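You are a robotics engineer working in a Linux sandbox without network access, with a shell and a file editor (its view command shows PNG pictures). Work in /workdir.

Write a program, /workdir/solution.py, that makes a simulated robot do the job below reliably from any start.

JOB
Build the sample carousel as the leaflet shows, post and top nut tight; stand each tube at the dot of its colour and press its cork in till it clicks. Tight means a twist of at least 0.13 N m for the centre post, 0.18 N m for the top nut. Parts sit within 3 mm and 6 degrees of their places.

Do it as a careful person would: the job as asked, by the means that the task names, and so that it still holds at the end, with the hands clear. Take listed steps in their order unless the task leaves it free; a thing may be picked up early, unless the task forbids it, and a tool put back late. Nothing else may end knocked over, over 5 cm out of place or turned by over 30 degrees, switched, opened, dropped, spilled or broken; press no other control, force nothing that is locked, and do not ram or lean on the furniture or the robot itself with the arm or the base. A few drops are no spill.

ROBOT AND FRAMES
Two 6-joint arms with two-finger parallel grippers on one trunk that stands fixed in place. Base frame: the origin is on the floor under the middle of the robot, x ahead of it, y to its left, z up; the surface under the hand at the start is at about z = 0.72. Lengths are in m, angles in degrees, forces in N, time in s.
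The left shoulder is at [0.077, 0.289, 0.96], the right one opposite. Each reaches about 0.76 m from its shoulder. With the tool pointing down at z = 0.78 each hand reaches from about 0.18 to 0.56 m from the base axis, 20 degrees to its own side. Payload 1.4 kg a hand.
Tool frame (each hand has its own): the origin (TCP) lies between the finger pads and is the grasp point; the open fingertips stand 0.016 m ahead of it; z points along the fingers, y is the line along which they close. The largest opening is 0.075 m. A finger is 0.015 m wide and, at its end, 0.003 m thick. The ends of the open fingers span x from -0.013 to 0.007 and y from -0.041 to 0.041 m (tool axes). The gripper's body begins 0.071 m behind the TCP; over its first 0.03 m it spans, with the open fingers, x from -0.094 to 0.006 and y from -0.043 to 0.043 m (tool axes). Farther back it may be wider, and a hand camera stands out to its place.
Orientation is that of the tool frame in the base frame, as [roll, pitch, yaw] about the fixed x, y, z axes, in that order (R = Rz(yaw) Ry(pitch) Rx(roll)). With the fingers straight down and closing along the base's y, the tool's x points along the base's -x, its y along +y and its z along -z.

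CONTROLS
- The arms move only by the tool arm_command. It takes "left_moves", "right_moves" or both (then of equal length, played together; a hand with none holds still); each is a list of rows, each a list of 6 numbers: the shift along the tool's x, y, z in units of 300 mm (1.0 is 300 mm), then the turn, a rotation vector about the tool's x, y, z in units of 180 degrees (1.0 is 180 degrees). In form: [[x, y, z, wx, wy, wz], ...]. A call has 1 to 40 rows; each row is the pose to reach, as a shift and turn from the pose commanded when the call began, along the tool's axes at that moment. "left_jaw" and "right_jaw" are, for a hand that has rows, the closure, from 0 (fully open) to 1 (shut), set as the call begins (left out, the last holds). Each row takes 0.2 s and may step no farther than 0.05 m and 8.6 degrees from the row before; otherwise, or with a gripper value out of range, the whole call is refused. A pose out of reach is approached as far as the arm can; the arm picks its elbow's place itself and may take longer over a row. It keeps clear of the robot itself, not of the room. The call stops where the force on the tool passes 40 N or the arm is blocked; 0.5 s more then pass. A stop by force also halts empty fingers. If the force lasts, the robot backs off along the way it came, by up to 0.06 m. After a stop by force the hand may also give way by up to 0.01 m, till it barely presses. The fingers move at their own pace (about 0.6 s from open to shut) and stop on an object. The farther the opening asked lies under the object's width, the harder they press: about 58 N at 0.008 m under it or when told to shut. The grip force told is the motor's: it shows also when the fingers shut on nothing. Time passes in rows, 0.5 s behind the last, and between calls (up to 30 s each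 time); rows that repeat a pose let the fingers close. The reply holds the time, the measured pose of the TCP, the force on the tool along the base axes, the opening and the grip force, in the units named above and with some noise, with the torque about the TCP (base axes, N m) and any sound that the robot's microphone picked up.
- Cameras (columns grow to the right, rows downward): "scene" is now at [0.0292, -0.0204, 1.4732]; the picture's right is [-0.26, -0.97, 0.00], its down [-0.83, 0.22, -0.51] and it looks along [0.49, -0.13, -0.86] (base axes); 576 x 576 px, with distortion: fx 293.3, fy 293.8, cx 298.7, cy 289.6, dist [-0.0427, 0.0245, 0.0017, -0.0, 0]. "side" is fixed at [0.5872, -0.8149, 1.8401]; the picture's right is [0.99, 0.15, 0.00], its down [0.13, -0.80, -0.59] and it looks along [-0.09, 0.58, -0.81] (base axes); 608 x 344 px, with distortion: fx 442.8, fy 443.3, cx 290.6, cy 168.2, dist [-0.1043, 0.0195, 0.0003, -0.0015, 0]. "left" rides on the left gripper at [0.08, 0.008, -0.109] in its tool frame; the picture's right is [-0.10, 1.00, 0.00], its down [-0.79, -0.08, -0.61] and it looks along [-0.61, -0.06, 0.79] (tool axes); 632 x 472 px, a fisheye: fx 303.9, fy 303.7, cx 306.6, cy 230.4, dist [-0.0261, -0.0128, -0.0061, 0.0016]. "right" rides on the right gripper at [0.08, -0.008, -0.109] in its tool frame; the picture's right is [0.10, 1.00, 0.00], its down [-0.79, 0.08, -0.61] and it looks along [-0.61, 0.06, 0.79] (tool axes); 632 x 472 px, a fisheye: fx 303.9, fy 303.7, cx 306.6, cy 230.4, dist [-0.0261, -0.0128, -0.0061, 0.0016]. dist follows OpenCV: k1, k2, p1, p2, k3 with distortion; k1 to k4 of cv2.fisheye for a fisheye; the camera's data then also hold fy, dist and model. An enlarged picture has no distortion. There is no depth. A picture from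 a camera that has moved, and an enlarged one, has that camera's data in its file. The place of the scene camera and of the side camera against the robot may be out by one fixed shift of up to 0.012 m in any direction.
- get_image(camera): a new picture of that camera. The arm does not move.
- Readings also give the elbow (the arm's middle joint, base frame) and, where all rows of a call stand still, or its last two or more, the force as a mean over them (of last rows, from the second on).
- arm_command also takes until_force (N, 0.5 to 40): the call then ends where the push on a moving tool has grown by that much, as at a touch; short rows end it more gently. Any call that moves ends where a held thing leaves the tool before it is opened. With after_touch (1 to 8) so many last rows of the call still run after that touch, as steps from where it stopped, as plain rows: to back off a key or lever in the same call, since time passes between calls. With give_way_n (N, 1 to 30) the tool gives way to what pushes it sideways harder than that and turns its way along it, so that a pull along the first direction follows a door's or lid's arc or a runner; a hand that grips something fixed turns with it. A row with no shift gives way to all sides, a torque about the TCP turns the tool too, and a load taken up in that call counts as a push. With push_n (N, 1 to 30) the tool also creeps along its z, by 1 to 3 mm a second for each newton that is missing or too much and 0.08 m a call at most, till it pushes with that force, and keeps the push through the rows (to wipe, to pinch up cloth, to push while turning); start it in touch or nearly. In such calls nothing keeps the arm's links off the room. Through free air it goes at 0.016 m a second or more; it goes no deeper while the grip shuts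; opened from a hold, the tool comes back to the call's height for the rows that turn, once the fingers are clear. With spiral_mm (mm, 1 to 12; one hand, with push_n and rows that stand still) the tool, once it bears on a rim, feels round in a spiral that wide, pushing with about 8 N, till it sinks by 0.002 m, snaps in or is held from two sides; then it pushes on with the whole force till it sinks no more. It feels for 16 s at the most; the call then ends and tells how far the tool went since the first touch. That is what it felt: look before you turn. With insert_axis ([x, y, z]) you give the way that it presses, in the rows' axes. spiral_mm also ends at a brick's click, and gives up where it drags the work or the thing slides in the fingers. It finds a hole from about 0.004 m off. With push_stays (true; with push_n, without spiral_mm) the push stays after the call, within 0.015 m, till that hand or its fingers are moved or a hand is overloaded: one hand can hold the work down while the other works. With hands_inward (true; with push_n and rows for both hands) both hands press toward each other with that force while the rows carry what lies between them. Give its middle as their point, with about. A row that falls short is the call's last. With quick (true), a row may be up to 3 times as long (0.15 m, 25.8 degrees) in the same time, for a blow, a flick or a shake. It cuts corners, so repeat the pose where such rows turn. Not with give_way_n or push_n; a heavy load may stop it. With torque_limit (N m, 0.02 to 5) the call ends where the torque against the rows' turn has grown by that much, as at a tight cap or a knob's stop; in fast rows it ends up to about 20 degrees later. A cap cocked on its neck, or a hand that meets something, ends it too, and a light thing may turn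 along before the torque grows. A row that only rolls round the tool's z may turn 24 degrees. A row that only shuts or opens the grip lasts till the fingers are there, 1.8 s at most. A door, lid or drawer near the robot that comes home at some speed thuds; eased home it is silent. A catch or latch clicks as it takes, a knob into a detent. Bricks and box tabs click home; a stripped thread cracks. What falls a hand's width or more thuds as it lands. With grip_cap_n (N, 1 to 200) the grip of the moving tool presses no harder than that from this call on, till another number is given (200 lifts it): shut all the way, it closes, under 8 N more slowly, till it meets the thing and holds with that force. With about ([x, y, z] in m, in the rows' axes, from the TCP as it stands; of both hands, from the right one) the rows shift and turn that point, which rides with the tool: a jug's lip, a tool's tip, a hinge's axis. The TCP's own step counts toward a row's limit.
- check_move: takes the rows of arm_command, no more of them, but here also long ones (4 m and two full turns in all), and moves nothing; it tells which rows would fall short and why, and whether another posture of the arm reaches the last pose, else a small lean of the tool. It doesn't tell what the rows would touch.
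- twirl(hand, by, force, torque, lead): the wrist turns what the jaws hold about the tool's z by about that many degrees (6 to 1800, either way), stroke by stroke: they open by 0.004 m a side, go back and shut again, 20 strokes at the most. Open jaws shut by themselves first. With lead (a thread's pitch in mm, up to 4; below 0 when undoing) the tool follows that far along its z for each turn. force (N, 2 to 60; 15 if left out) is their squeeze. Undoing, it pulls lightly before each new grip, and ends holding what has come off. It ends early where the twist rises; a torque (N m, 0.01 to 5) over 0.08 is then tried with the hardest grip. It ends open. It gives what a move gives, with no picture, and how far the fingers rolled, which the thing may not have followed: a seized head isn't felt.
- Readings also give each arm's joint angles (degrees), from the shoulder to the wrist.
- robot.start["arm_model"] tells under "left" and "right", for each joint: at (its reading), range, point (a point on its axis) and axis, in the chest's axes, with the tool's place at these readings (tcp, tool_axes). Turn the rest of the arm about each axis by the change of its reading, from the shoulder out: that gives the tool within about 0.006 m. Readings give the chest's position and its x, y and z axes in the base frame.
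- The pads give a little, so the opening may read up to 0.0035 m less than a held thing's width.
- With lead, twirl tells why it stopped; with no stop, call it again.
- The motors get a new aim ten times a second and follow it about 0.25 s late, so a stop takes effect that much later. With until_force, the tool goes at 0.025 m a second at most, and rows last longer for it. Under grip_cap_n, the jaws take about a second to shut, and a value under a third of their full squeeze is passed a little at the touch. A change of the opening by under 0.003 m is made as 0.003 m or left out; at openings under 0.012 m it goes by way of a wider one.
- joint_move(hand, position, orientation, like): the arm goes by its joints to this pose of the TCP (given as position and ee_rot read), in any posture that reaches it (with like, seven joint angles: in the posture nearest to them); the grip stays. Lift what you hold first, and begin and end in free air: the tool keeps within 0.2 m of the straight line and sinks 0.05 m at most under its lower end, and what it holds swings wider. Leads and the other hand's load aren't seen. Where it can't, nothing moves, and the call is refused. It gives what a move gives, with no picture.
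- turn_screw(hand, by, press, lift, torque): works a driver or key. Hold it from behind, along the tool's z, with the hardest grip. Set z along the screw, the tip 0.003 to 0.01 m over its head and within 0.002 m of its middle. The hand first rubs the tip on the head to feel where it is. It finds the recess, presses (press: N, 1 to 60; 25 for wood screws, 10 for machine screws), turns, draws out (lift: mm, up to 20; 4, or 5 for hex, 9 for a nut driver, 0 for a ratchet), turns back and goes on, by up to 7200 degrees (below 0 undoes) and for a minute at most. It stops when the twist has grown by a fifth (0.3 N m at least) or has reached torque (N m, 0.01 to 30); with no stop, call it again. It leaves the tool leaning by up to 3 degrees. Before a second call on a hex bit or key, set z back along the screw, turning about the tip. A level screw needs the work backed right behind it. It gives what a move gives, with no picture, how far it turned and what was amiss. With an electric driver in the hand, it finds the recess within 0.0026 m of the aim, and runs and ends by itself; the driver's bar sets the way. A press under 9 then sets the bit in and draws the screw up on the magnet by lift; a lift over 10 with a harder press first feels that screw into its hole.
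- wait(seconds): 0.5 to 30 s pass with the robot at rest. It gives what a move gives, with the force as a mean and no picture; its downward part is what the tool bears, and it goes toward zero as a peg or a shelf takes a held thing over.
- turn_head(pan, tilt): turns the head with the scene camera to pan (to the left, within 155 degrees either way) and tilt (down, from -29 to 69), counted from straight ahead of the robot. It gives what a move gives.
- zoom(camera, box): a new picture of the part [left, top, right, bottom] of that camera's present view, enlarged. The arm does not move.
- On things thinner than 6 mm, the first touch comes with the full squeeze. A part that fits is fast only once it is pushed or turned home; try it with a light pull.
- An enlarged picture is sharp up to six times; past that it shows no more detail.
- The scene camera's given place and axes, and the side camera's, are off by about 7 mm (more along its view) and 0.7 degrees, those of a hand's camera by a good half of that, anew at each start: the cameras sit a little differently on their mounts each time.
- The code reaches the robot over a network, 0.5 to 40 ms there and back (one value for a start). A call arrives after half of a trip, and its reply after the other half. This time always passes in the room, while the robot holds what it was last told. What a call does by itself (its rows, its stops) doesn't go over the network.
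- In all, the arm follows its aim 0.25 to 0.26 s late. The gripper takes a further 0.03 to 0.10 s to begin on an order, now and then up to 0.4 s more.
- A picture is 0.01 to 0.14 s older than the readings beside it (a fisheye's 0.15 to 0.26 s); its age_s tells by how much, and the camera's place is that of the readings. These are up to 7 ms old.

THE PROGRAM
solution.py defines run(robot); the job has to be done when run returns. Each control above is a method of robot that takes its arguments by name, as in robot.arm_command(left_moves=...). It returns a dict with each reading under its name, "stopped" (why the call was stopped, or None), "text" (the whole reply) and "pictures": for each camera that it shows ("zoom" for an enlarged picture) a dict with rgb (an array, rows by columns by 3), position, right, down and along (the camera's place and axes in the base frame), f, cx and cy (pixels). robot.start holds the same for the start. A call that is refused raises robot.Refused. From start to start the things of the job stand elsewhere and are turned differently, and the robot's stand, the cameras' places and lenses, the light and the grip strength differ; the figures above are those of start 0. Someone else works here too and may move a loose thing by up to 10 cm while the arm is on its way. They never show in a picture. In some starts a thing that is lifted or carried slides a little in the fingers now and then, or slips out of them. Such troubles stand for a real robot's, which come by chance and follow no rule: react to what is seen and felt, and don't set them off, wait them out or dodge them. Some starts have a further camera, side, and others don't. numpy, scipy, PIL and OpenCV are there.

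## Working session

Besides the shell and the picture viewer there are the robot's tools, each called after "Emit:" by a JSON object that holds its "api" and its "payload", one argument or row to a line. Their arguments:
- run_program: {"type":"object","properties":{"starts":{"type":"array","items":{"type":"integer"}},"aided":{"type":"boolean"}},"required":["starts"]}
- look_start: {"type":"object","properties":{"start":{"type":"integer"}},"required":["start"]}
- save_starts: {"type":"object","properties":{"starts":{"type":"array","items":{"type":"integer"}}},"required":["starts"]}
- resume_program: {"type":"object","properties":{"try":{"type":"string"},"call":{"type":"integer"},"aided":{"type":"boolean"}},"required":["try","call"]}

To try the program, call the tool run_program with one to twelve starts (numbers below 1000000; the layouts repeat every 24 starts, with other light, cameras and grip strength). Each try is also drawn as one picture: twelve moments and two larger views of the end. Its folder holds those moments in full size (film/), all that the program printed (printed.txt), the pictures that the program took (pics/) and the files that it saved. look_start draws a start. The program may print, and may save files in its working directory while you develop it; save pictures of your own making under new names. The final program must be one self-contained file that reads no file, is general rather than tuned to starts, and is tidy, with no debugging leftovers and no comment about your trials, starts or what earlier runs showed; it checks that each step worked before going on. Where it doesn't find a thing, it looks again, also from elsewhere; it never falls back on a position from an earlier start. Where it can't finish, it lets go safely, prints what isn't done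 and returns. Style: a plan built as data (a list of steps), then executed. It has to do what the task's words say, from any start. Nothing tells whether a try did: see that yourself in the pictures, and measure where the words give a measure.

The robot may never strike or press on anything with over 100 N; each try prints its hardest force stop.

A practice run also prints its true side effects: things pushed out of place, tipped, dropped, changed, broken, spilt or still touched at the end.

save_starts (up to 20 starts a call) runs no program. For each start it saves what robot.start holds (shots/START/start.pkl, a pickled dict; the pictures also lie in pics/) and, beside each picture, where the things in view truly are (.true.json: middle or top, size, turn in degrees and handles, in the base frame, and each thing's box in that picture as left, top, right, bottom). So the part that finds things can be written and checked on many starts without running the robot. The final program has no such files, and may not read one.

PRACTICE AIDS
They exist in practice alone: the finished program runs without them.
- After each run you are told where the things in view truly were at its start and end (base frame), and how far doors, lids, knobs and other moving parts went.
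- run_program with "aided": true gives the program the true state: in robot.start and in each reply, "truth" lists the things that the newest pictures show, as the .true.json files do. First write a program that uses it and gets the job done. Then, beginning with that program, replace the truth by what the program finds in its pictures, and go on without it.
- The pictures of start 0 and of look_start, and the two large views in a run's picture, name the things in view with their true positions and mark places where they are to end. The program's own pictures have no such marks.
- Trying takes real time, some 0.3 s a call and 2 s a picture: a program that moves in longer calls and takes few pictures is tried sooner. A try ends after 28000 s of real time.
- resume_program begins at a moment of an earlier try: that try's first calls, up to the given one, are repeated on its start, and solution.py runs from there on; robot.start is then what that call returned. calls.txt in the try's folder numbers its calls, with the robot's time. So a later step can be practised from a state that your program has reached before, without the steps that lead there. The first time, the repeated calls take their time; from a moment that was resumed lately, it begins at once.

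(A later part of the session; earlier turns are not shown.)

```bash
cd /workdir && cat src/70_assembly.py
```

```text
# ---------------------------------------------------------------------------
# Fitting the parts together
# ---------------------------------------------------------------------------

CENTRE = [np.zeros(3)]
PROBES = [CENTRE * 3] + [CENTRE + list(side * ring(radius, 0, 3)) for radius in (0.0015, 0.0027) for side in (1, -1)]
SCREW_PUSH = 12
CORK_PUSHES = (16, 20, 23, 26, 29, 32)


@dataclass(frozen=True)
class Seat:
    """Where a part belongs, in the base's frame.

    `catches` are the heights over the seat at which its foot has to find a hole or a stud, from the top down;
    `rest` is the most by which it may stay over the seat when it has found them all, and
    `skew` the most degrees by which it may be turned from one of the base's seven directions.
    """

    place: tuple
    catches: tuple
    rest: float
    skew: float = 180

    @property
    def lift(self):
        return self.catches[0] + 0.024

    def pose(self, world):
        return world.get("base").pose @ frame(p=self.place)

    def has(self, world, pose):
        offset = inverse(self.pose(world)) @ pose
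        return (offset[2, 3] < self.rest and length(offset[:2, 3]) < 0.005
                and abs(wrap(heading(offset[:2, 0]), 360 / 7)) < self.skew)


TUBES = [f"{colour} tube" for colour in COLOURS]
POCKETS = dict(zip(TUBES, ring(POCKET_CIRCLE, 0.01, 7)))
SEATS = {"post": Seat((0, 0, 0.0206), (0.0114,), 0.006),
         "disc": Seat((0, 0, 0.0706), (0.027,), 0.003, 2),
         "nut": Seat((0, 0, 0.0886), (0.009,), 0.007),
         **{tube: Seat(tuple(place), (0.0666, 0.01), 0.005) for tube, place in POCKETS.items()}}
CORK_SEATS = {tube: Seat(tuple(place + 0.083 * UP), (0.012,), 0.006) for tube, place in POCKETS.items()}


def see_on_carousel(world, hand, view, thing, guess, heights=(0.0,)):
    """The pose of a part, held or not, that is at one of several heights over a guess."""
    others = world.resting(thing) if thing is hand.load else in_the_way(world, hand, view, thing)
    doubt = [0.001, 0.001, 0.002, 0.015, 0.015, 0.05 if thing.shape is DISC else 1e-6]
    pose, share = sight(thing.shape, [shifted(guess, z * UP) for z in heights], view, 0.003, lambda _: doubt, others)
    if share < 0.25:
        raise Unseen(thing)
    return pose


def see_placed(world, thing, hand):
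    view = see_carousel(world, hand)
    thing.pose = see_on_carousel(world, hand, view, thing, thing.pose, (0, -0.002, -0.004))


def work_in(hand, seat, azimuth, probes, rest, catch, guide):
    """Takes the load's foot past a height over its seat at which it may catch, trying one offset after the other.

    A load that passes through a hole at the height `guide` is swung about it.
    """
    def go(height, push):
        foot = height * UP + correction
        axes = None if guide is None else aligning(UP, unit(guide * UP - foot))
        hand.follow([carrying(hand, seat @ frame(axes, foot), azimuth)], push, 0.004)
        return carry(inverse(seat), load_pose(hand)[:3, 3])

    correction = offset = np.zeros(3)
    for probe in probes:
        correction = ((correction + probe - offset) * [1, 1, 0]).clip(-0.004, 0.004)
        go(catch + 0.004, 0)
        offset = go(catch - 0.007, 2)
        if offset[2] < max(catch - 0.0045, rest):
            return True
        go(catch + 0.011, 0)
    return False


def holes_over_pockets(world, hand, seat, lift):
    """The best of the azimuths at which the held disc's holes are over the base's pockets."""
    azimuths = np.arange(7) * 360 / 7 - heading((inverse(seat) @ carrying(hand, seat, 0) @ hand.load_pose)[:3, 0])
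    return max(azimuths, key=lambda azimuth: comfort(world, hand, hand.load, carrying(hand, seat, azimuth), lift))


def feel_for(world, thing, seat):
    """Closes a hand on a part that should be in its seat, going by the carousel; tells the hand and its azimuth."""
    station = Station(world, thing, thing.pose, WORKING_LEANS)
    hold = station.link(station)
    if hold.hand is None:
        raise Trouble(f"no grip takes the {thing.kind} in its seat")
    hover(world, thing, hold)
    see_carousel(world, hold.hand)
    thing.pose = shifted(seat.pose(world), seat.rest / 2 * UP)
    grasp(world, thing, hold, thing.pose)
    thing.placed = True
    return hold.hand, hold.azimuth


def bring_home(world, thing, seat):
    """Gets a part into its seat; tells the hand, which still holds it, and its azimuth."""
    thing.spare_grip = None
    if seat.has(world, thing.pose):
        return feel_for(world, thing, seat)
    hold = fetch(world, thing, seat)
    hand, azimuth = hold.hand, hold.azimuth
    for probes in PROBES:
        if thing.shape is DISC:
            azimuth = holes_over_pockets(world, hand, seat.pose(world), seat.lift)
        world.travel(hand, shifted(carrying(hand, seat.pose(world), azimuth), seat.lift * UP))
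        see_load(hand)
        see_carousel(world, hand)
        goal = seat.pose(world)
        if thing.shape is DISC:
            azimuth -= wrap(heading((inverse(goal) @ carrying(hand, goal, azimuth) @ hand.load_pose)[:3, 0]), 360 / 7)
        hand.slide(shifted(carrying(hand, goal, azimuth), (seat.lift - 0.012) * UP), 0.005)
        hand.anchor()
        if all(work_in(hand, goal, azimuth, probes, seat.rest, catch, guide)
               for catch, guide in zip(seat.catches, (None,) + seat.catches)):
            hand.follow([carrying(hand, goal, azimuth)], 3, 0.005)
            pose = load_pose(hand)
            with suppress(Unseen):
                view = see_carousel(world, hand)
                pose = see_on_carousel(world, hand, view, thing, pose, (0, -0.004, 0.004, -0.008, 0.008))
            if seat.has(world, pose) or thing.shape is CORK and hand.clicked:
                thing.pose, thing.placed, hand.load_pose = pose, True, inverse(hand.pose) @ pose
                return hand, azimuth
        hand.follow([shifted(carrying(hand, goal, azimuth), seat.lift * UP)])
    raise Trouble(f"the {thing.kind} does not go in")


def set_in_place(world, kind):
    """Stands a part in its seat, lets go, and looks whether it sits there."""
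    thing, seat = world.get(kind), SEATS[kind]
    for _ in range(3):
        hands = vantages(world, carry(seat.pose(world), thing.shape.height / 2 * UP))
        if not thing.placed:
            hand, azimuth = bring_home(world, thing, seat)
            hand.follow([carrying(hand, frame(seat.pose(world)[:3, :3], thing.place), azimuth)], 0)
            let_go(hand)
            hands = itertools.chain([hand], hands)
        try:
            first_sight(hands, partial(see_placed, world, thing))
        except Unseen as unseen:
            thing.placed = unseen.thing is not thing
            raise
        thing.placed = seat.has(world, thing.pose)
        if thing.placed:
            if thing.shape is TUBE:  # its pocket tells its place better than its faint glass does
                thing.pose = seat.pose(world)
            return
    raise Trouble(f"the {kind} does not stay in its place")


def cork_for(world, seat):
    """The cork that is in a tube's mouth already, or else the farthest loose one."""
    seated = [thing for thing in world.things if thing.shape is CORK and seat.has(world, thing.pose)]
    corks = seated or world.loose("cork")
    if not corks:
        raise Trouble("no further cork is to be seen")
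    return max(corks, key=lambda cork: length(cork.place - world.get("base").place))


def press_cork(world, tube):
    """Presses a cork into a tube, harder and harder until it clicks."""
    if tube in world.corked:
        return
    seat = CORK_SEATS[tube]
    hand, azimuth = bring_home(world, cork_for(world, seat), seat)
    pose = carrying(hand, seat.pose(world), azimuth)
    for push in CORK_PUSHES:
        if hand.holds and not hand.clicked:
            with suppress(Stopped):
                hand.follow([pose], push, 0.008)
                hand.pause()
    if hand.clicked:
        world.corked.add(tube)
        hand.load.pose = seat.pose(world)
    hand.follow([pose], 0)
    let_go(hand)
    if tube not in world.corked:
        raise Trouble(f"the cork of the {tube} does not click")


def longest_stroke(world, thing):
    """Hand and tool poses of the longest clockwise turn that a hand can give a standing part."""
    options = []
    for hand, lean in itertools.product(world.hands, WORKING_LEANS[1:]):
        azimuths = hand.bearing(thing.place) + np.arange(100, -101, -10)
        poses = [thing.grip.pose(frame(p=thing.place), azimuth, lean) for azimuth in azimuths]
        for good, run in itertools.groupby(poses, lambda pose: comfort(world, hand, thing, pose) > 5):
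            run = list(run)
            if good and len(run) > 3:
                options.append((10 * len(run) - 2 * lean, hand, [shifted(pose, -thing.place) for pose in run]))
    if not options:
        raise Trouble(f"no hand can turn the {thing.kind}")
    return max(options, key=lambda option: option[0])[1:]


def turn_once(hand, thing, arc, twist, met):
    """One stroke along the poses of an arc, pressing down so that the base stays.

    Counts on from `met` how often it meets the twist, and ends at the second time.
    """
    close_on(hand, thing)
    hand.follow(arc[:1], SCREW_PUSH)
    at = 0
    while at < len(arc) - 1 and met < 2:
        ahead = arc[at + 1:at + (2 if met else 4)]
        hand.follow(ahead, SCREW_PUSH, turn=5.1)
        at += len(ahead)
        met += int(hand.torque[2] > twist)
    hand.follow([arc[at]], 0)
    hand.jaws(thing.grip.opening)
    if met < 2:
        hand.follow(arc[at - 1::-1], step=0.03, turn=8.4)
    return met


def tighten(world, kind, twist):
    """Screws a part down in strokes until it sits on its seat and has twice resisted with more than the twist."""
    thing, seat = world.get(kind), SEATS[kind]
    met = 0
    for _ in range(14):
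        hand, arc = longest_stroke(world, thing)
        world.travel(hand, shifted(arc[0], thing.place + thing.headroom * UP), thing.grip.opening)
        see_placed(world, thing, hand)
        if met == 2 and thing.place[2] - seat.pose(world)[2, 3] < 0.001:
            return
        met %= 2
        poses = [shifted(pose, np.r_[seat.pose(world)[:2, 3], thing.place[2]]) for pose in arc]
        reach_down(hand, poses[0])
        for _ in range(4):
            if met < 2:
                met = turn_once(hand, thing, poses, twist, met)
        hand.rise(thing.headroom)
    raise Trouble(f"the {kind} does not get tight")
```

```bash
cd /workdir && cat src/50_looking.py src/80_plan.py
```

```text
# ---------------------------------------------------------------------------
# Getting to know the table
# ---------------------------------------------------------------------------

# x, y (to the hand's own side), z, azimuth (likewise) and lean of the tool for the wide views
LOOKOUTS = ((0.27, 0.26, 1.0, 0, 6), (0.36, 0.26, 1.04, 0, 18), (0.42, 0.21, 1.04, -30, 12),
            (0.42, 0.11, 1.05, 10, 22), (0.31, 0.08, 1.0, 0, 6))


def lookouts(world, hand, aside=0.0):
    """Takes the hand to each of the lookouts that it can reach, shifted outward by `aside`."""
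    for x, y, z, azimuth, lean in LOOKOUTS:
        for more in (0, 4, 8, 12):
            pose = frame(tool_axes(azimuth * hand.sign, lean + more), [x, (y + aside) * hand.sign, z])
            if hand.slack(hand.posture(pose)) > 5 and world.way(hand, pose, FULL_OPENING):
                world.travel(hand, pose, FULL_OPENING)
                yield
                break


def find_base(world):
    for hand in world.hands:
        pose = spot_base(hand.look())
        if pose is not None:
            return pose
    for hand in world.hands:
        for _ in lookouts(world, hand):
            pose = spot_base(hand.look())
            if pose is not None:
                return pose
    raise Trouble("the carousel's base is not to be seen")


def telling_viewpoint(world, hand, calibration):
    """The free viewpoint of the base that would improve the arm's calibration most."""
    target, options = calibration.base[:3, 3] + BASE_TOP * UP, []
    for turn, lean, roll, distance in itertools.product(range(-60, 61, 20), range(0, 51, 10), (-50, 0, 50),
                                                        (0.27, 0.32, 0.38)):
        pose = viewpoint(hand, target, tool_axes(hand.bearing(target) + turn, lean, roll), distance, 14)
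        if length(pose[:2, 3]) < length(target[:2]) - 0.03 and pose[2, 3] > world.floor + 0.03:
            read = hand.to_read(pose)
            if hand.slack(hand.joints(read)) > 9:
                options.append((calibration.news(hand, read), pose))
    for _, pose in sorted(options, key=lambda option: -option[0]):
        if world.clearance(hand, [pose], FULL_OPENING) > 0.005 and world.way(hand, pose, FULL_OPENING):
            return pose
    raise Trouble(f"the {hand.side} hand finds no place from which to look at the base")


def calibrate(world):
    """Calibrates both arms on the base and takes the wide views."""
    calibration, views = Calibration(world.hands, find_base(world)), []

    def measure(hand, margin):
        view = hand.look(BASE.hull(calibration.base, margin))
        sighting = sight_base(view)
        if sighting is not None:
            calibration.add(hand, view.read, sighting)
        return sighting is not None

    for hand in world.hands:
        seen = 0
        for attempt in range(12):
            world.travel(hand, telling_viewpoint(world, hand, calibration), FULL_OPENING)
            seen += measure(hand, 0.005 if seen > 1 else 0.02 + 0.005 * attempt)
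            if seen == 7:
                break
        else:
            raise Trouble(f"the {hand.side} camera does not see the base well")
        own = []
        for _ in lookouts(world, hand):
            own.append(hand.look())
            if own[-1].shows(own[-1].project(ring(DOT_CIRCLE, BASE_TOP, 7, calibration.base[:3, 3]))).all():
                measure(hand, 0.005)
        locate_fingers(hand, own)
        views += [(hand, view) for view in own]
    for hand, view in views:
        hand.locate(view)
    world.things.append(Thing("base", BASE, calibration.base, placed=True))
    return [view for _, view in views]


def take_stock(world, views):
    """Finds all loose parts in the wide views. Those that have not moved keep their closer measured poses."""
    survey = Survey(views, world.get("base").pose)
    known = [thing for thing in world.things if thing.examined and not thing.placed]
    built = [thing for thing in world.things
             if thing.placed or thing in known and thing.upright and thing.place[2] > TABLE + 0.008]
    wanted = {name: kind.count - sum(thing.kind == name for thing in built) for name, kind in KINDS.items()}
    world.things = list(built)
    for thing, _ in survey.find(wanted, built, world.may_lie, world.trust):
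        same = [old for old in known if old.kind == thing.kind and length(old.place - thing.place) < 0.008]
        world.things.append(same[0] if same else thing)
    world.clutter = survey.clutter(world.things)
    world.fence(survey.table_yaw())
    world.bare = np.r_[world.bare, survey.bare(world.things)]


def get_to_know(world):
    take_stock(world, calibrate(world))


def vantages(world, target):
    """Takes a hand to one good view of a point after the other."""
    for turns in ((0, -20, 20), (45, 65), (-45, -65)):
        for hand in sorted(world.hands, key=lambda hand: length(hand.root - target)):
            for lean, turn, distance in itertools.product((15, 0, 30, 45, -15), turns, (0.28, 0.34, 0.4)):
                pose = viewpoint(hand, target, tool_axes(hand.bearing(target) + turn, lean), distance, 18)
                if hand.slack(hand.posture(pose)) > 6 and hand.snagged(pose) < 0.3:
                    if world.clearance(hand, [pose], FULL_OPENING) > 0.01 and world.way(hand, pose, FULL_OPENING):
                        world.travel(hand, pose, FULL_OPENING)
                        yield hand
                        break


def first_sight(hands, look):
    """What look tells for the first of the hands that sees what it looks for."""
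    trouble = Trouble("no hand gets a free view")
    for hand in hands:
        try:
            return look(hand)
        except Unseen as unseen:
            trouble = unseen
    raise trouble


def recognise(world, thing, guesses, hand):
    """Looks for a resting part near the guessed poses. Notes where it is, and tells its pose as this hand sees it."""
    shape, others, doubt = thing.shape, world.resting(thing), partial(doubt_at_rest, thing.shape)
    for radius in (0.012, 0.025):
        view = hand.look(np.concatenate([shape.hull(guess, radius) for guess in guesses]))
        pose, share = sight(shape, guesses, view, radius, doubt, others)
        if share > shape.least_share:
            if abs(pose[2, 2]) < 0.5:
                pose = right_way_round(shape, pose, KINDS[thing.kind].middle, view, doubt, others)
            like = max(guesses, key=lambda guess: guess[:3, 2] @ pose[:3, 2])
            thing.pose, thing.examined = shifted(pose, (like[2, 3] - pose[2, 3]) * UP), True
            return pose
    world.miss(thing)
    raise Unseen(thing)


def examine(world, thing):
    """A closer look at a part that may lie: the wide views do not tell its ends apart."""
    kind = KINDS[thing.kind]
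    middle = carry(thing.pose, kind.middle * UP)
    guesses = [thing.pose] + resting_poses(kind, np.r_[middle[:2], thing.bottom], 10)
    first_sight(itertools.islice(vantages(world, middle), 3), partial(recognise, world, thing, guesses))


def in_the_way(world, hand, view, *ignore):
    """The things that may hide others in a view."""
    held = [Thing(hand.load.kind, hand.load.shape, view.tool @ hand.load_pose)] if hand.load else []
    return world.resting(*ignore) + held


def by_colour(base, view, others):
    """Of the base's seven poses that look alike but for the dots' colours, the one that the view shows."""
    dots = carry(base, ring(DOT_CIRCLE, BASE_TOP, 7))
    pixels = view.project(dots)
    shown = view.shows(pixels, 4) & ~gripper_hides(view, dots)
    for other in others:
        shown &= ~other.shape.hides(other.pose, dots, view.camera[:3, 3], 0.003)
    hues = hue_saturation(sample(view.smooth(3), pixels))[0]
    misses = [np.abs(wrap(hues - np.roll(list(HUES.values()), step)))[shown].clip(0, 40).sum() + 25 * bool(step)
              for step in range(7)]
    return base @ frame(about(UP, np.argmin(misses) * 360 / 7))


def carousel(world, shapes=(BASE, DISC)):
    """The parts of these shapes that are in place, and their common shape."""
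    fixed = [thing for thing in world.things if thing.placed and thing.shape in shapes]
    return fixed, Stack([(thing.shape, inverse(fixed[0].pose) @ thing.pose) for thing in fixed])


def move_carousel(world, pose):
    """Notes a new pose of the base; all that is built so far goes with it."""
    before = world.get("base").pose
    turn = about(UP, heading(pose[:3, 0]) - heading(before[:3, 0]))
    for thing in world.things:
        if thing.placed:
            thing.pose = shifted(turned(thing.pose, turn, before[:3, 3]), pose[:3, 3] - before[:3, 3])


def see_carousel(world, hand, radius=0.008):
    """Measures where the carousel stands, and tells the view."""
    base = world.get("base")
    built = [thing for thing in world.things if thing.placed]
    view = hand.look(np.concatenate([thing.shape.hull(thing.pose, radius / 2) for thing in built]))

    def match(shapes, yaws, heights, reach):
        fixed, stack = carousel(world, shapes)
        guesses = [base.pose @ frame(about(UP, yaw), z * UP) for yaw in yaws for z in heights]
        others = in_the_way(world, hand, view, *fixed)
        return sight(stack, guesses, view, reach, lambda _: [0.005] * 3 + [0.004, 0.004, 0.1], others)[::-1]

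    searches = [((BASE, DISC), [0], [0], radius),
                ((BASE, DISC, NUT), (0, -2, 2), (0, -0.002, 0.002, -0.004, 0.004), radius),
                ((BASE, DISC), range(-24, 25, 4), [0], radius),
                ((BASE, DISC), range(-24, 25, 6), [0], 2.5 * radius)]
    share, pose = best_of(itertools.starmap(match, searches), 0.5)
    if share < (0.34 if gap(pose, base.pose)[1] < 6 else 0.45):
        raise Unseen(base)
    move_carousel(world, pose)
    move_carousel(world, by_colour(base.pose, view, in_the_way(world, hand, view, base)))
    return view


def look_again(world, aside):
    """Finds the carousel and the loose parts anew."""
    world.floor = OVER_ALL
    views = [hand.look() for hand in world.hands for _ in lookouts(world, hand, aside)]
    base = world.get("base")
    move_carousel(world, search(carousel(world)[1], base.pose, views, 0.11)[0])
    first_sight(vantages(world, base.place + 0.04 * UP), partial(see_carousel, world, radius=0.014))
    take_stock(world, views)


# ---------------------------------------------------------------------------
# The plan
# ---------------------------------------------------------------------------

PATIENCE = 8  # failures in a row


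@dataclass(frozen=True)
class Step:
    """Steps of one stage may be done in any order."""

    stage: int
    text: str
    part: str
    action: callable
    onto: str = "base"


PLAN = [Step(0, "find the parts", "base", get_to_know),
        Step(1, "make room around the base", "cork", make_room),
        Step(2, "stand the post on the base's stud", "post", partial(set_in_place, kind="post")),
        Step(3, "tighten the post", "post", partial(tighten, kind="post", twist=0.24)),
        Step(4, "slide the disc onto the post", "disc", partial(set_in_place, kind="disc")),
        Step(5, "set the top nut on the post", "nut", partial(set_in_place, kind="nut")),
        Step(6, "tighten the top nut", "nut", partial(tighten, kind="nut", twist=0.28)),
        *[Step(7, f"stand the {tube} at its dot", tube, partial(set_in_place, kind=tube)) for tube in TUBES],
        *[Step(8, f"press a cork into the {tube}", "cork", partial(press_cork, tube=tube), tube) for tube in TUBES]]


def next_step(world, steps, failures):
    """Of the earliest stage, the step with the nearest part and the farthest place, as the arm has the most room then.

    One that keeps failing lets the others go first.
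    """
    def distance(kind):
        return min((length(thing.place - hand.root) for thing in world.things for hand in world.hands
                    if thing.kind == kind), default=0)

    return min(steps, key=lambda step: (step.stage, failures[step] // 2, distance(step.part), -distance(step.onto)))


def seat_under(world, hand):
    """The seat for the hand's load that this is in or over, or None."""
    seats = CORK_SEATS.values() if hand.load.shape is CORK else [SEATS[hand.load.kind]]
    return next((seat for seat in seats if length((load_pose(hand) - seat.pose(world))[:2, 3]) < 0.015), None)


def give_up_load(world, hand):
    """A load that is in its seat stays there, any other goes onto the table.

    One that has left the fingers over its seat may have fallen into it; any other has to be searched for.
    """
    thing, seat = hand.load, seat_under(world, hand)
    if hand.holds and not (seat and seat.has(world, load_pose(hand))):
        set_aside(world, hand)
    elif seat:
        thing.pose = seat.pose(world)
    else:
        world.things.remove(thing)


def withdraw(world, hand):
    """Parks a hand, empty and open."""
    if hand.load is None and gap(hand.read, parking(hand))[0] < 0.02:
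        return
    with suppress(Stopped):
        hand.pause()
    if hand.load and not hand.load.placed:
        give_up_load(world, hand)
    hand.load = None
    hand.jaws(max(hand.opening + 0.008, 0.036))
    hand.rise(max(0.0, OVER_ALL - hand.pose[2, 3]))
    world.park(hand)


def recover(world, step, attempt):
    """After a failed step: frees the hands and looks at the whole table again."""
    world.may_lie.add(step.part)
    for hand in world.hands:
        withdraw(world, hand)
    if world.things:
        look_again(world, (0.0, 0.05, -0.04)[attempt % 3])


def execute(world, plan, troubles):
    """Works off a plan, and tells the steps that are not done."""
    steps, failures = list(plan), dict.fromkeys(plan, 0)
    step, in_a_row = None, 0
    while steps and in_a_row < PATIENCE:
        try:
            if in_a_row:
                recover(world, step, sum(failures.values()))
            step = next_step(world, steps, failures)
            step.action(world)
        except troubles as trouble:
            print(f"trouble with '{step.text}': {trouble}")
            failures[step] += 1
            in_a_row += 1
            for hand in world.hands:
                hand.snags.append(hand.goal)
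        else:
            print("done:", step.text)
            steps.remove(step)
            in_a_row = 0
    return steps


def run(robot):
    world = World([Hand(robot, side) for side in ("left", "right")])
    troubles = (Trouble, robot.Refused, ValueError)
    undone = execute(world, PLAN, troubles)
    for hand in world.hands:
        try:
            withdraw(world, hand)
        except troubles as trouble:
            print(f"the {hand.side} hand stays where it is: {trouble}")
    for step in undone:
        print("not done:", step.text)
```

```bash
cd /workdir && cat src/60_handling.py
```

```text
# ---------------------------------------------------------------------------
# Choosing grips
# ---------------------------------------------------------------------------

LEANS = (0, 8, 16, 24, 32, 40, 48, 52, 56, 60, 64, 68, 72, 76, 84, 92, 100, 110, 120,
         -8, -16, -24, -32, -40, -44, -52, -60, -68, -76, -84, -92, -100, -110, -120)
WORKING_LEANS = (0, 8, 16, 24, 32, 40)
GOOD_HOLD = 15


@dataclass(frozen=True)
class Grip:
    """A point of the pads, `ahead` of the TCP, meets the part's axis at `height`, where the part is `width` wide.

    The fingers come to it with `play` between them, and need so much `room` around them.
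    """

    height: float
    ahead: float
    width: float
    force: float
    play: float = 0.011
    room: float = 0.003

    @property
    def opening(self):
        return self.width + self.play

    def pose(self, part, azimuth, lean):
        """The tool's pose on a part; azimuth and lean count in the part's frame."""
        axes = tool_axes(azimuth, lean)
        return part @ frame(axes, self.height * UP - self.ahead * axes[:, 2])


GRIPS = {POST: Grip(0.040, 0.009, 0.022, 40), DISC: Grip(0.015, 0.009, 0.0225, 40), NUT: Grip(0.0235, 0.005, 0.030, 34),
         TUBE: Grip(0.079, 0.009, 0.025, 45), CORK: Grip(0.019, 0.005, 0.030, 40)}
SPARE_GRIPS = {POST: [{}, {"height": 0.01}, {"height": 0.07, "width": 0.006, "force": 55}],
               TUBE: [{"height": height} for height in (0.087, 0.068, 0.048, 0.028, 0.01)]}


@dataclass(frozen=True)
class Hold:
    hand: Hand
    lean: float
    azimuth: float
    mark: float


def comfort(world, hand, thing, pose, lift=0.0):
    """A mark for a tool pose on a part, from the room around it and in the joints; -inf if it will not do."""
    if pose[2, 2] > -0.2 or hand.slack(hand.joints(pose)) < -5:
        return -math.inf
    poses = [pose, shifted(pose, max(lift, thing.headroom) * UP)]
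    postures = [hand.posture(at) for at in poses]
    slack = min(map(hand.slack, postures))
    room = world.clearance(hand, poses, thing.grip.opening, [thing], postures=postures) if slack > 4 else 0.0
    if room < thing.grip.room:
        return -math.inf
    joints = postures[0]
    wrist_play = math.exp(-((180 - joints[1:4].sum()) / 8) ** 2)  # a wrist that hangs straight down is loose
    return (min(room, 0.012) * 1000 + min(slack, 15) / 2 - abs(joints[5]) / 30 + 12 * (-pose[2, 2] - 1)
            - 3 * wrist_play - 10 * hand.snagged(pose))


def best_hold(world, hand, thing, pose, lean, lift=0.0):
    """The best way for a hand to hold a part that is at a pose, with a given lean."""
    azimuths = heading(-pose[2]) + np.arange(0, 360, 10)
    marks = [comfort(world, hand, thing, thing.grip.pose(pose, azimuth, lean), lift) for azimuth in azimuths]
    return Hold(hand, lean, azimuths[np.argmax(marks)], max(marks))


class Station:
    """A pose at which a part is taken or left."""

    def __init__(self, world, thing, pose, leans=LEANS, lift=0.0):
        self.world, self.pose, self.leans = world, pose, leans
        self.hold = lru_cache(None)(lambda hand, lean: best_hold(world, hand, thing, pose, lean, lift))

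    def link(self, other):
        """A good hold here that also serves at the other station, with the worse of both marks."""
        best = Hold(None, 0, 0, -math.inf)
        for lean, hand in itertools.product(self.leans, self.world.hands):
            if best.mark < GOOD_HOLD and lean in other.leans:
                hold = self.hold(hand, lean)
                if hold.mark > best.mark and other.hold(hand, lean).mark > best.mark:
                    best = replace(hold, mark=min(hold.mark, other.hold(hand, lean).mark))
        return best


def free_spots(world, thing):
    """Places on the bare table with room for the part, the roomiest first."""
    points = np.c_[world.bare, np.full(len(world.bare), TABLE + 0.02)]
    room = world.apart(np.c_[points, np.zeros(len(points))], [thing]) - thing.shape.radius
    spots = []
    for i in np.argsort(-room):
        if room[i] > 0.014 and all(length(points[i] - spot) > 0.03 for spot in spots):
            spots.append(points[i])
    return [np.r_[spot[:2], TABLE] for spot in spots]


def next_move(world, thing, seat):
    """How to take a part, and to which station: its seat, else one on a way there of two or three moves, else None."""
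    here = Station(world, thing, thing.pose)
    direct = here.link(seat)
    if direct.mark > 4:
        return direct, seat
    kind, spots = KINDS[thing.kind], free_spots(world, thing)
    standing = [Station(world, thing, resting_poses(kind, spot)[0]) for spot in spots]

    def onward(start):
        marks = ((min(start.link(then).mark, seat.link(then).mark), then) for then in standing if seat.link(then).hand)
        return best_of(marks, 9)

    lying = (Station(world, thing, pose) for spot in spots[:9] for pose in resting_poses(kind, spot, 30)[1:]
             if world.apart(thing.balls(pose), [thing]).min() > 0.015)

    def options():
        yield direct.mark + 3, seat
        yield onward(here)
        for via in standing[:9] if thing.upright else lying:
            if here.link(via).hand:
                yield min(here.link(via).mark, onward(via)[0]) - 2, via

    station = best_of(options(), min(4.0, here.link(here).mark - 2))[1]
    return station and here.link(station), station


# ---------------------------------------------------------------------------
# Taking a part, and putting it down
# ---------------------------------------------------------------------------

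def load_pose(hand):
    return hand.pose @ hand.load_pose


def lean_on_load(hand):
    return math.degrees(math.atan2(-hand.load_pose[0, 2], -hand.load_pose[2, 2]))


def carrying(hand, goal, azimuth):
    """The tool's pose in which the load has its foot at the goal and stands along its axis."""
    axes = tool_axes(azimuth, lean_on_load(hand))
    axes = aligning(axes @ hand.load_pose[:3, 2], UP) @ axes
    return goal @ frame(axes, -axes @ hand.load_pose[:3, 3])


def see_load(hand):
    """Measures how the load sits in the fingers, where it may have slid or swung."""
    shape, held = hand.load.shape, hand.load_pose
    view = hand.look(np.r_[shape.hull(load_pose(hand), 0.006), shape.hull(shifted(load_pose(hand), -0.015 * UP))])
    if not hand.holds:
        raise Trouble(f"the {hand.load.kind} has slipped out of the fingers")
    down, pivot = -view.tool[2, :3] * [1, 0, 1], hand.load.grip.ahead * UP
    guesses = [view.tool @ turned(shifted(held, slide * down), about([0, 1, 0], swing), pivot)
               for swing in (0, -7, 7, -14, 14) for slide in (0, -0.004, 0.004, 0.008, 0.012, 0.016, 0.02)]
    doubt = [0.002] * 3 + [0.03, 0.03, 0.05 if shape is DISC else 1e-6]
    pose, share = sight(shape, guesses, view, 0.004, lambda _: doubt)
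    if share < 0.45:
        middle = carry(pose, shape.height / 2 * UP)
        away = unit(middle - view.camera[:3, 3])
        guesses = [shifted(turned(pose, about(view.tool[:3, 1], swing), middle), depth * away)
                   for swing in range(-4, 5, 2) for depth in np.arange(-0.008, 0.009, 0.002)]
        pose, share = sight(shape, [pose] + guesses, view, 0.003, lambda _: doubt)
    if share < shape.least_share:
        raise Unseen(hand.load)
    hand.load_pose = inverse(view.tool) @ pose


def reach_down(hand, pose):
    """Lowers the open fingers from over a part to their grip on it."""
    hand.anchor()
    hand.follow([shifted(pose, (hand.pose[2, 3] - pose[2, 3] - 0.008) * UP), shifted(pose, 0.006 * UP)])
    if gap(hand.pose, hand.goal)[0] > 0.011:
        raise Trouble(f"something holds the {hand.side} hand back")
    hand.slide(pose, 0.003)
    hand.settle(pose, 0.0015)


def close_on(hand, thing):
    hand.jaws(0, grip_cap_n=thing.grip.force)
    if not -0.004 < hand.opening - thing.grip.width < 0.002:
        raise Trouble(f"the fingers missed the {thing.kind}")


def let_go(hand):
    """Opens the fingers and takes them straight up off the part."""
    thing, hand.load = hand.load, None
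    hand.jaws(thing.grip.opening)
    hand.rise(thing.headroom)


def lift_clear(world, hand, least=0.0):
    """Raises the hand straight up until its load is clear of what it stood in; else leaves the load there."""
    def room(height):
        return world.apart(hand.load.balls(shifted(load_pose(hand), height * UP))).min()

    start, thing = hand.pose, hand.load
    with suppress(Stopped):
        hand.rise(next((height for height in np.arange(least, 0.1, 0.01) if room(height - 0.012) > 0.003), 0.1))
    if room(0) < 0.001:
        if hand.holds:
            hand.slide(start, 0.005)
        thing.pose = load_pose(hand)
        let_go(hand)
        raise Trouble(f"the {thing.kind} does not come free")


def hover(world, thing, hold):
    """Takes the open fingers over a part."""
    pose = thing.grip.pose(thing.pose, hold.azimuth, hold.lean)
    world.travel(hold.hand, shifted(pose, thing.headroom * UP), thing.grip.opening)


def grasp(world, thing, hold, seen):
    """Closes the hovering hand on a part that it has seen at a pose."""
    hand = hold.hand
    try:
        reach_down(hand, thing.grip.pose(seen, hold.azimuth, hold.lean))
        close_on(hand, thing)
    except Trouble:
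        world.miss(thing)
        raise
    hand.load, hand.load_pose, hand.clicked = thing, inverse(hand.pose) @ seen, False


def pick(world, thing, hold):
    """Takes a part and lifts it; False if a closer look shows that the hold does not serve."""
    hand = hold.hand
    hover(world, thing, hold)
    seen = recognise(world, thing, [thing.pose], hand)
    pose = thing.grip.pose(thing.pose, hold.azimuth, hold.lean)
    if gap(hand.pose, pose)[1] > 25 or comfort(world, hand, thing, pose) == -math.inf:
        return False
    grasp(world, thing, hold, seen)
    lift_clear(world, hand, 0.04)
    see_load(hand)
    lift_clear(world, hand)
    return True


def put_down(world, hand, goal, azimuth):
    """Leaves the load on the table."""
    world.travel(hand, shifted(carrying(hand, goal, azimuth), 0.03 * UP))
    with suppress(Unseen):
        see_load(hand)
    pose = carrying(hand, goal, azimuth)
    hand.slide(shifted(pose, 0.01 * UP))
    hand.anchor()
    hand.follow([pose], 4.5, 0.004)
    hand.follow([shifted(pose, (hand.pose[2, 3] - pose[2, 3]) * UP)], 1)
    left = load_pose(hand)
    hand.load.pose = frame(aligning(left[:3, 2], goal[:3, 2]) @ left[:3, :3], np.r_[left[:2, 3], goal[2, 3]])
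    let_go(hand)


def set_aside(world, hand):
    """Puts the load down wherever there is room, standing if that can be."""
    lift_clear(world, hand, 0.01)
    thing = hand.load
    poses = [pose for spot in free_spots(world, thing)[:10] for pose in resting_poses(KINDS[thing.kind], spot, 45)]
    options = [(best_hold(world, hand, thing, pose, lean_on_load(hand)), pose) for pose in poses]
    for hold, pose in sorted(options, key=lambda option: -option[0].mark - 20 * option[1][2, 2])[:5]:
        if world.way(hand, shifted(carrying(hand, pose, hold.azimuth), 0.03 * UP), hand.opening):
            return put_down(world, hand, pose, hold.azimuth)
    raise Trouble(f"there is no room to put the {thing.kind} down")


def relay(world, thing, hold, station):
    if pick(world, thing, hold):
        put_down(world, hold.hand, station.pose, station.hold(hold.hand, hold.lean).azimuth)


def pull_out(world, thing):
    """Takes a lying part that is hemmed in wherever barely open fingers get at it, and puts it down in the open."""
    def options():
        for changes in () if thing.upright else SPARE_GRIPS.get(thing.shape, [{}]):
            thing.spare_grip = replace(GRIPS[thing.shape], play=0.007, room=0.0005, **changes)
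            here = Station(world, thing, thing.pose, [lean for lean in LEANS if 52 <= abs(lean) <= 100])
            yield here.link(here).mark, (here.link(here), thing.spare_grip)

    best = best_of(options(), GOOD_HOLD)[1]
    if best is None:
        world.miss(thing)
        raise Trouble(f"no grip takes the {thing.kind} toward its place")
    hold, thing.spare_grip = best
    if pick(world, thing, hold):
        set_aside(world, hold.hand)


def fetch(world, thing, seat):
    """Takes a part in a grip that serves at its seat, by way of other places if need be; tells the hold there."""
    if thing.kind in world.may_lie and not thing.examined:
        examine(world, thing)
    for _ in range(8):
        thing.spare_grip = None
        final = Station(world, thing, seat.pose(world), WORKING_LEANS, seat.lift)
        hold, station = next_move(world, thing, final)
        if station is None:
            pull_out(world, thing)
        elif station is not final:
            relay(world, thing, hold, station)
        elif pick(world, thing, hold):
            return final.hold(hold.hand, hold.lean)
    raise Trouble(f"the {thing.kind} does not get to its place")


def hemmed_in(world, cork, pose):
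    """Whether a cork at a pose would be hard to take once the tubes stand in the carousel."""
    later = copy.copy(world)
    later.things = [thing for thing in world.things if thing.shape is CORK]
    later.things.append(Thing("carousel", FINISHED_CAROUSEL, world.get("base").pose))
    station = Station(later, cork, pose)
    return station.link(station).mark < 6


def make_room(world):
    """Moves the corks that the finished carousel would hem in to roomier places."""
    for cork in world.loose("cork"):
        if hemmed_in(world, cork, cork.pose):
            here = Station(world, cork, cork.pose)
            stations = (Station(world, cork, resting_poses(KINDS["cork"], spot)[0]) for spot in free_spots(world, cork))
            _, station = best_of(((here.link(there).mark, there) for there in stations
                                  if not hemmed_in(world, cork, there.pose)), 9)
            if station:
                relay(world, cork, here.link(station), station)
```

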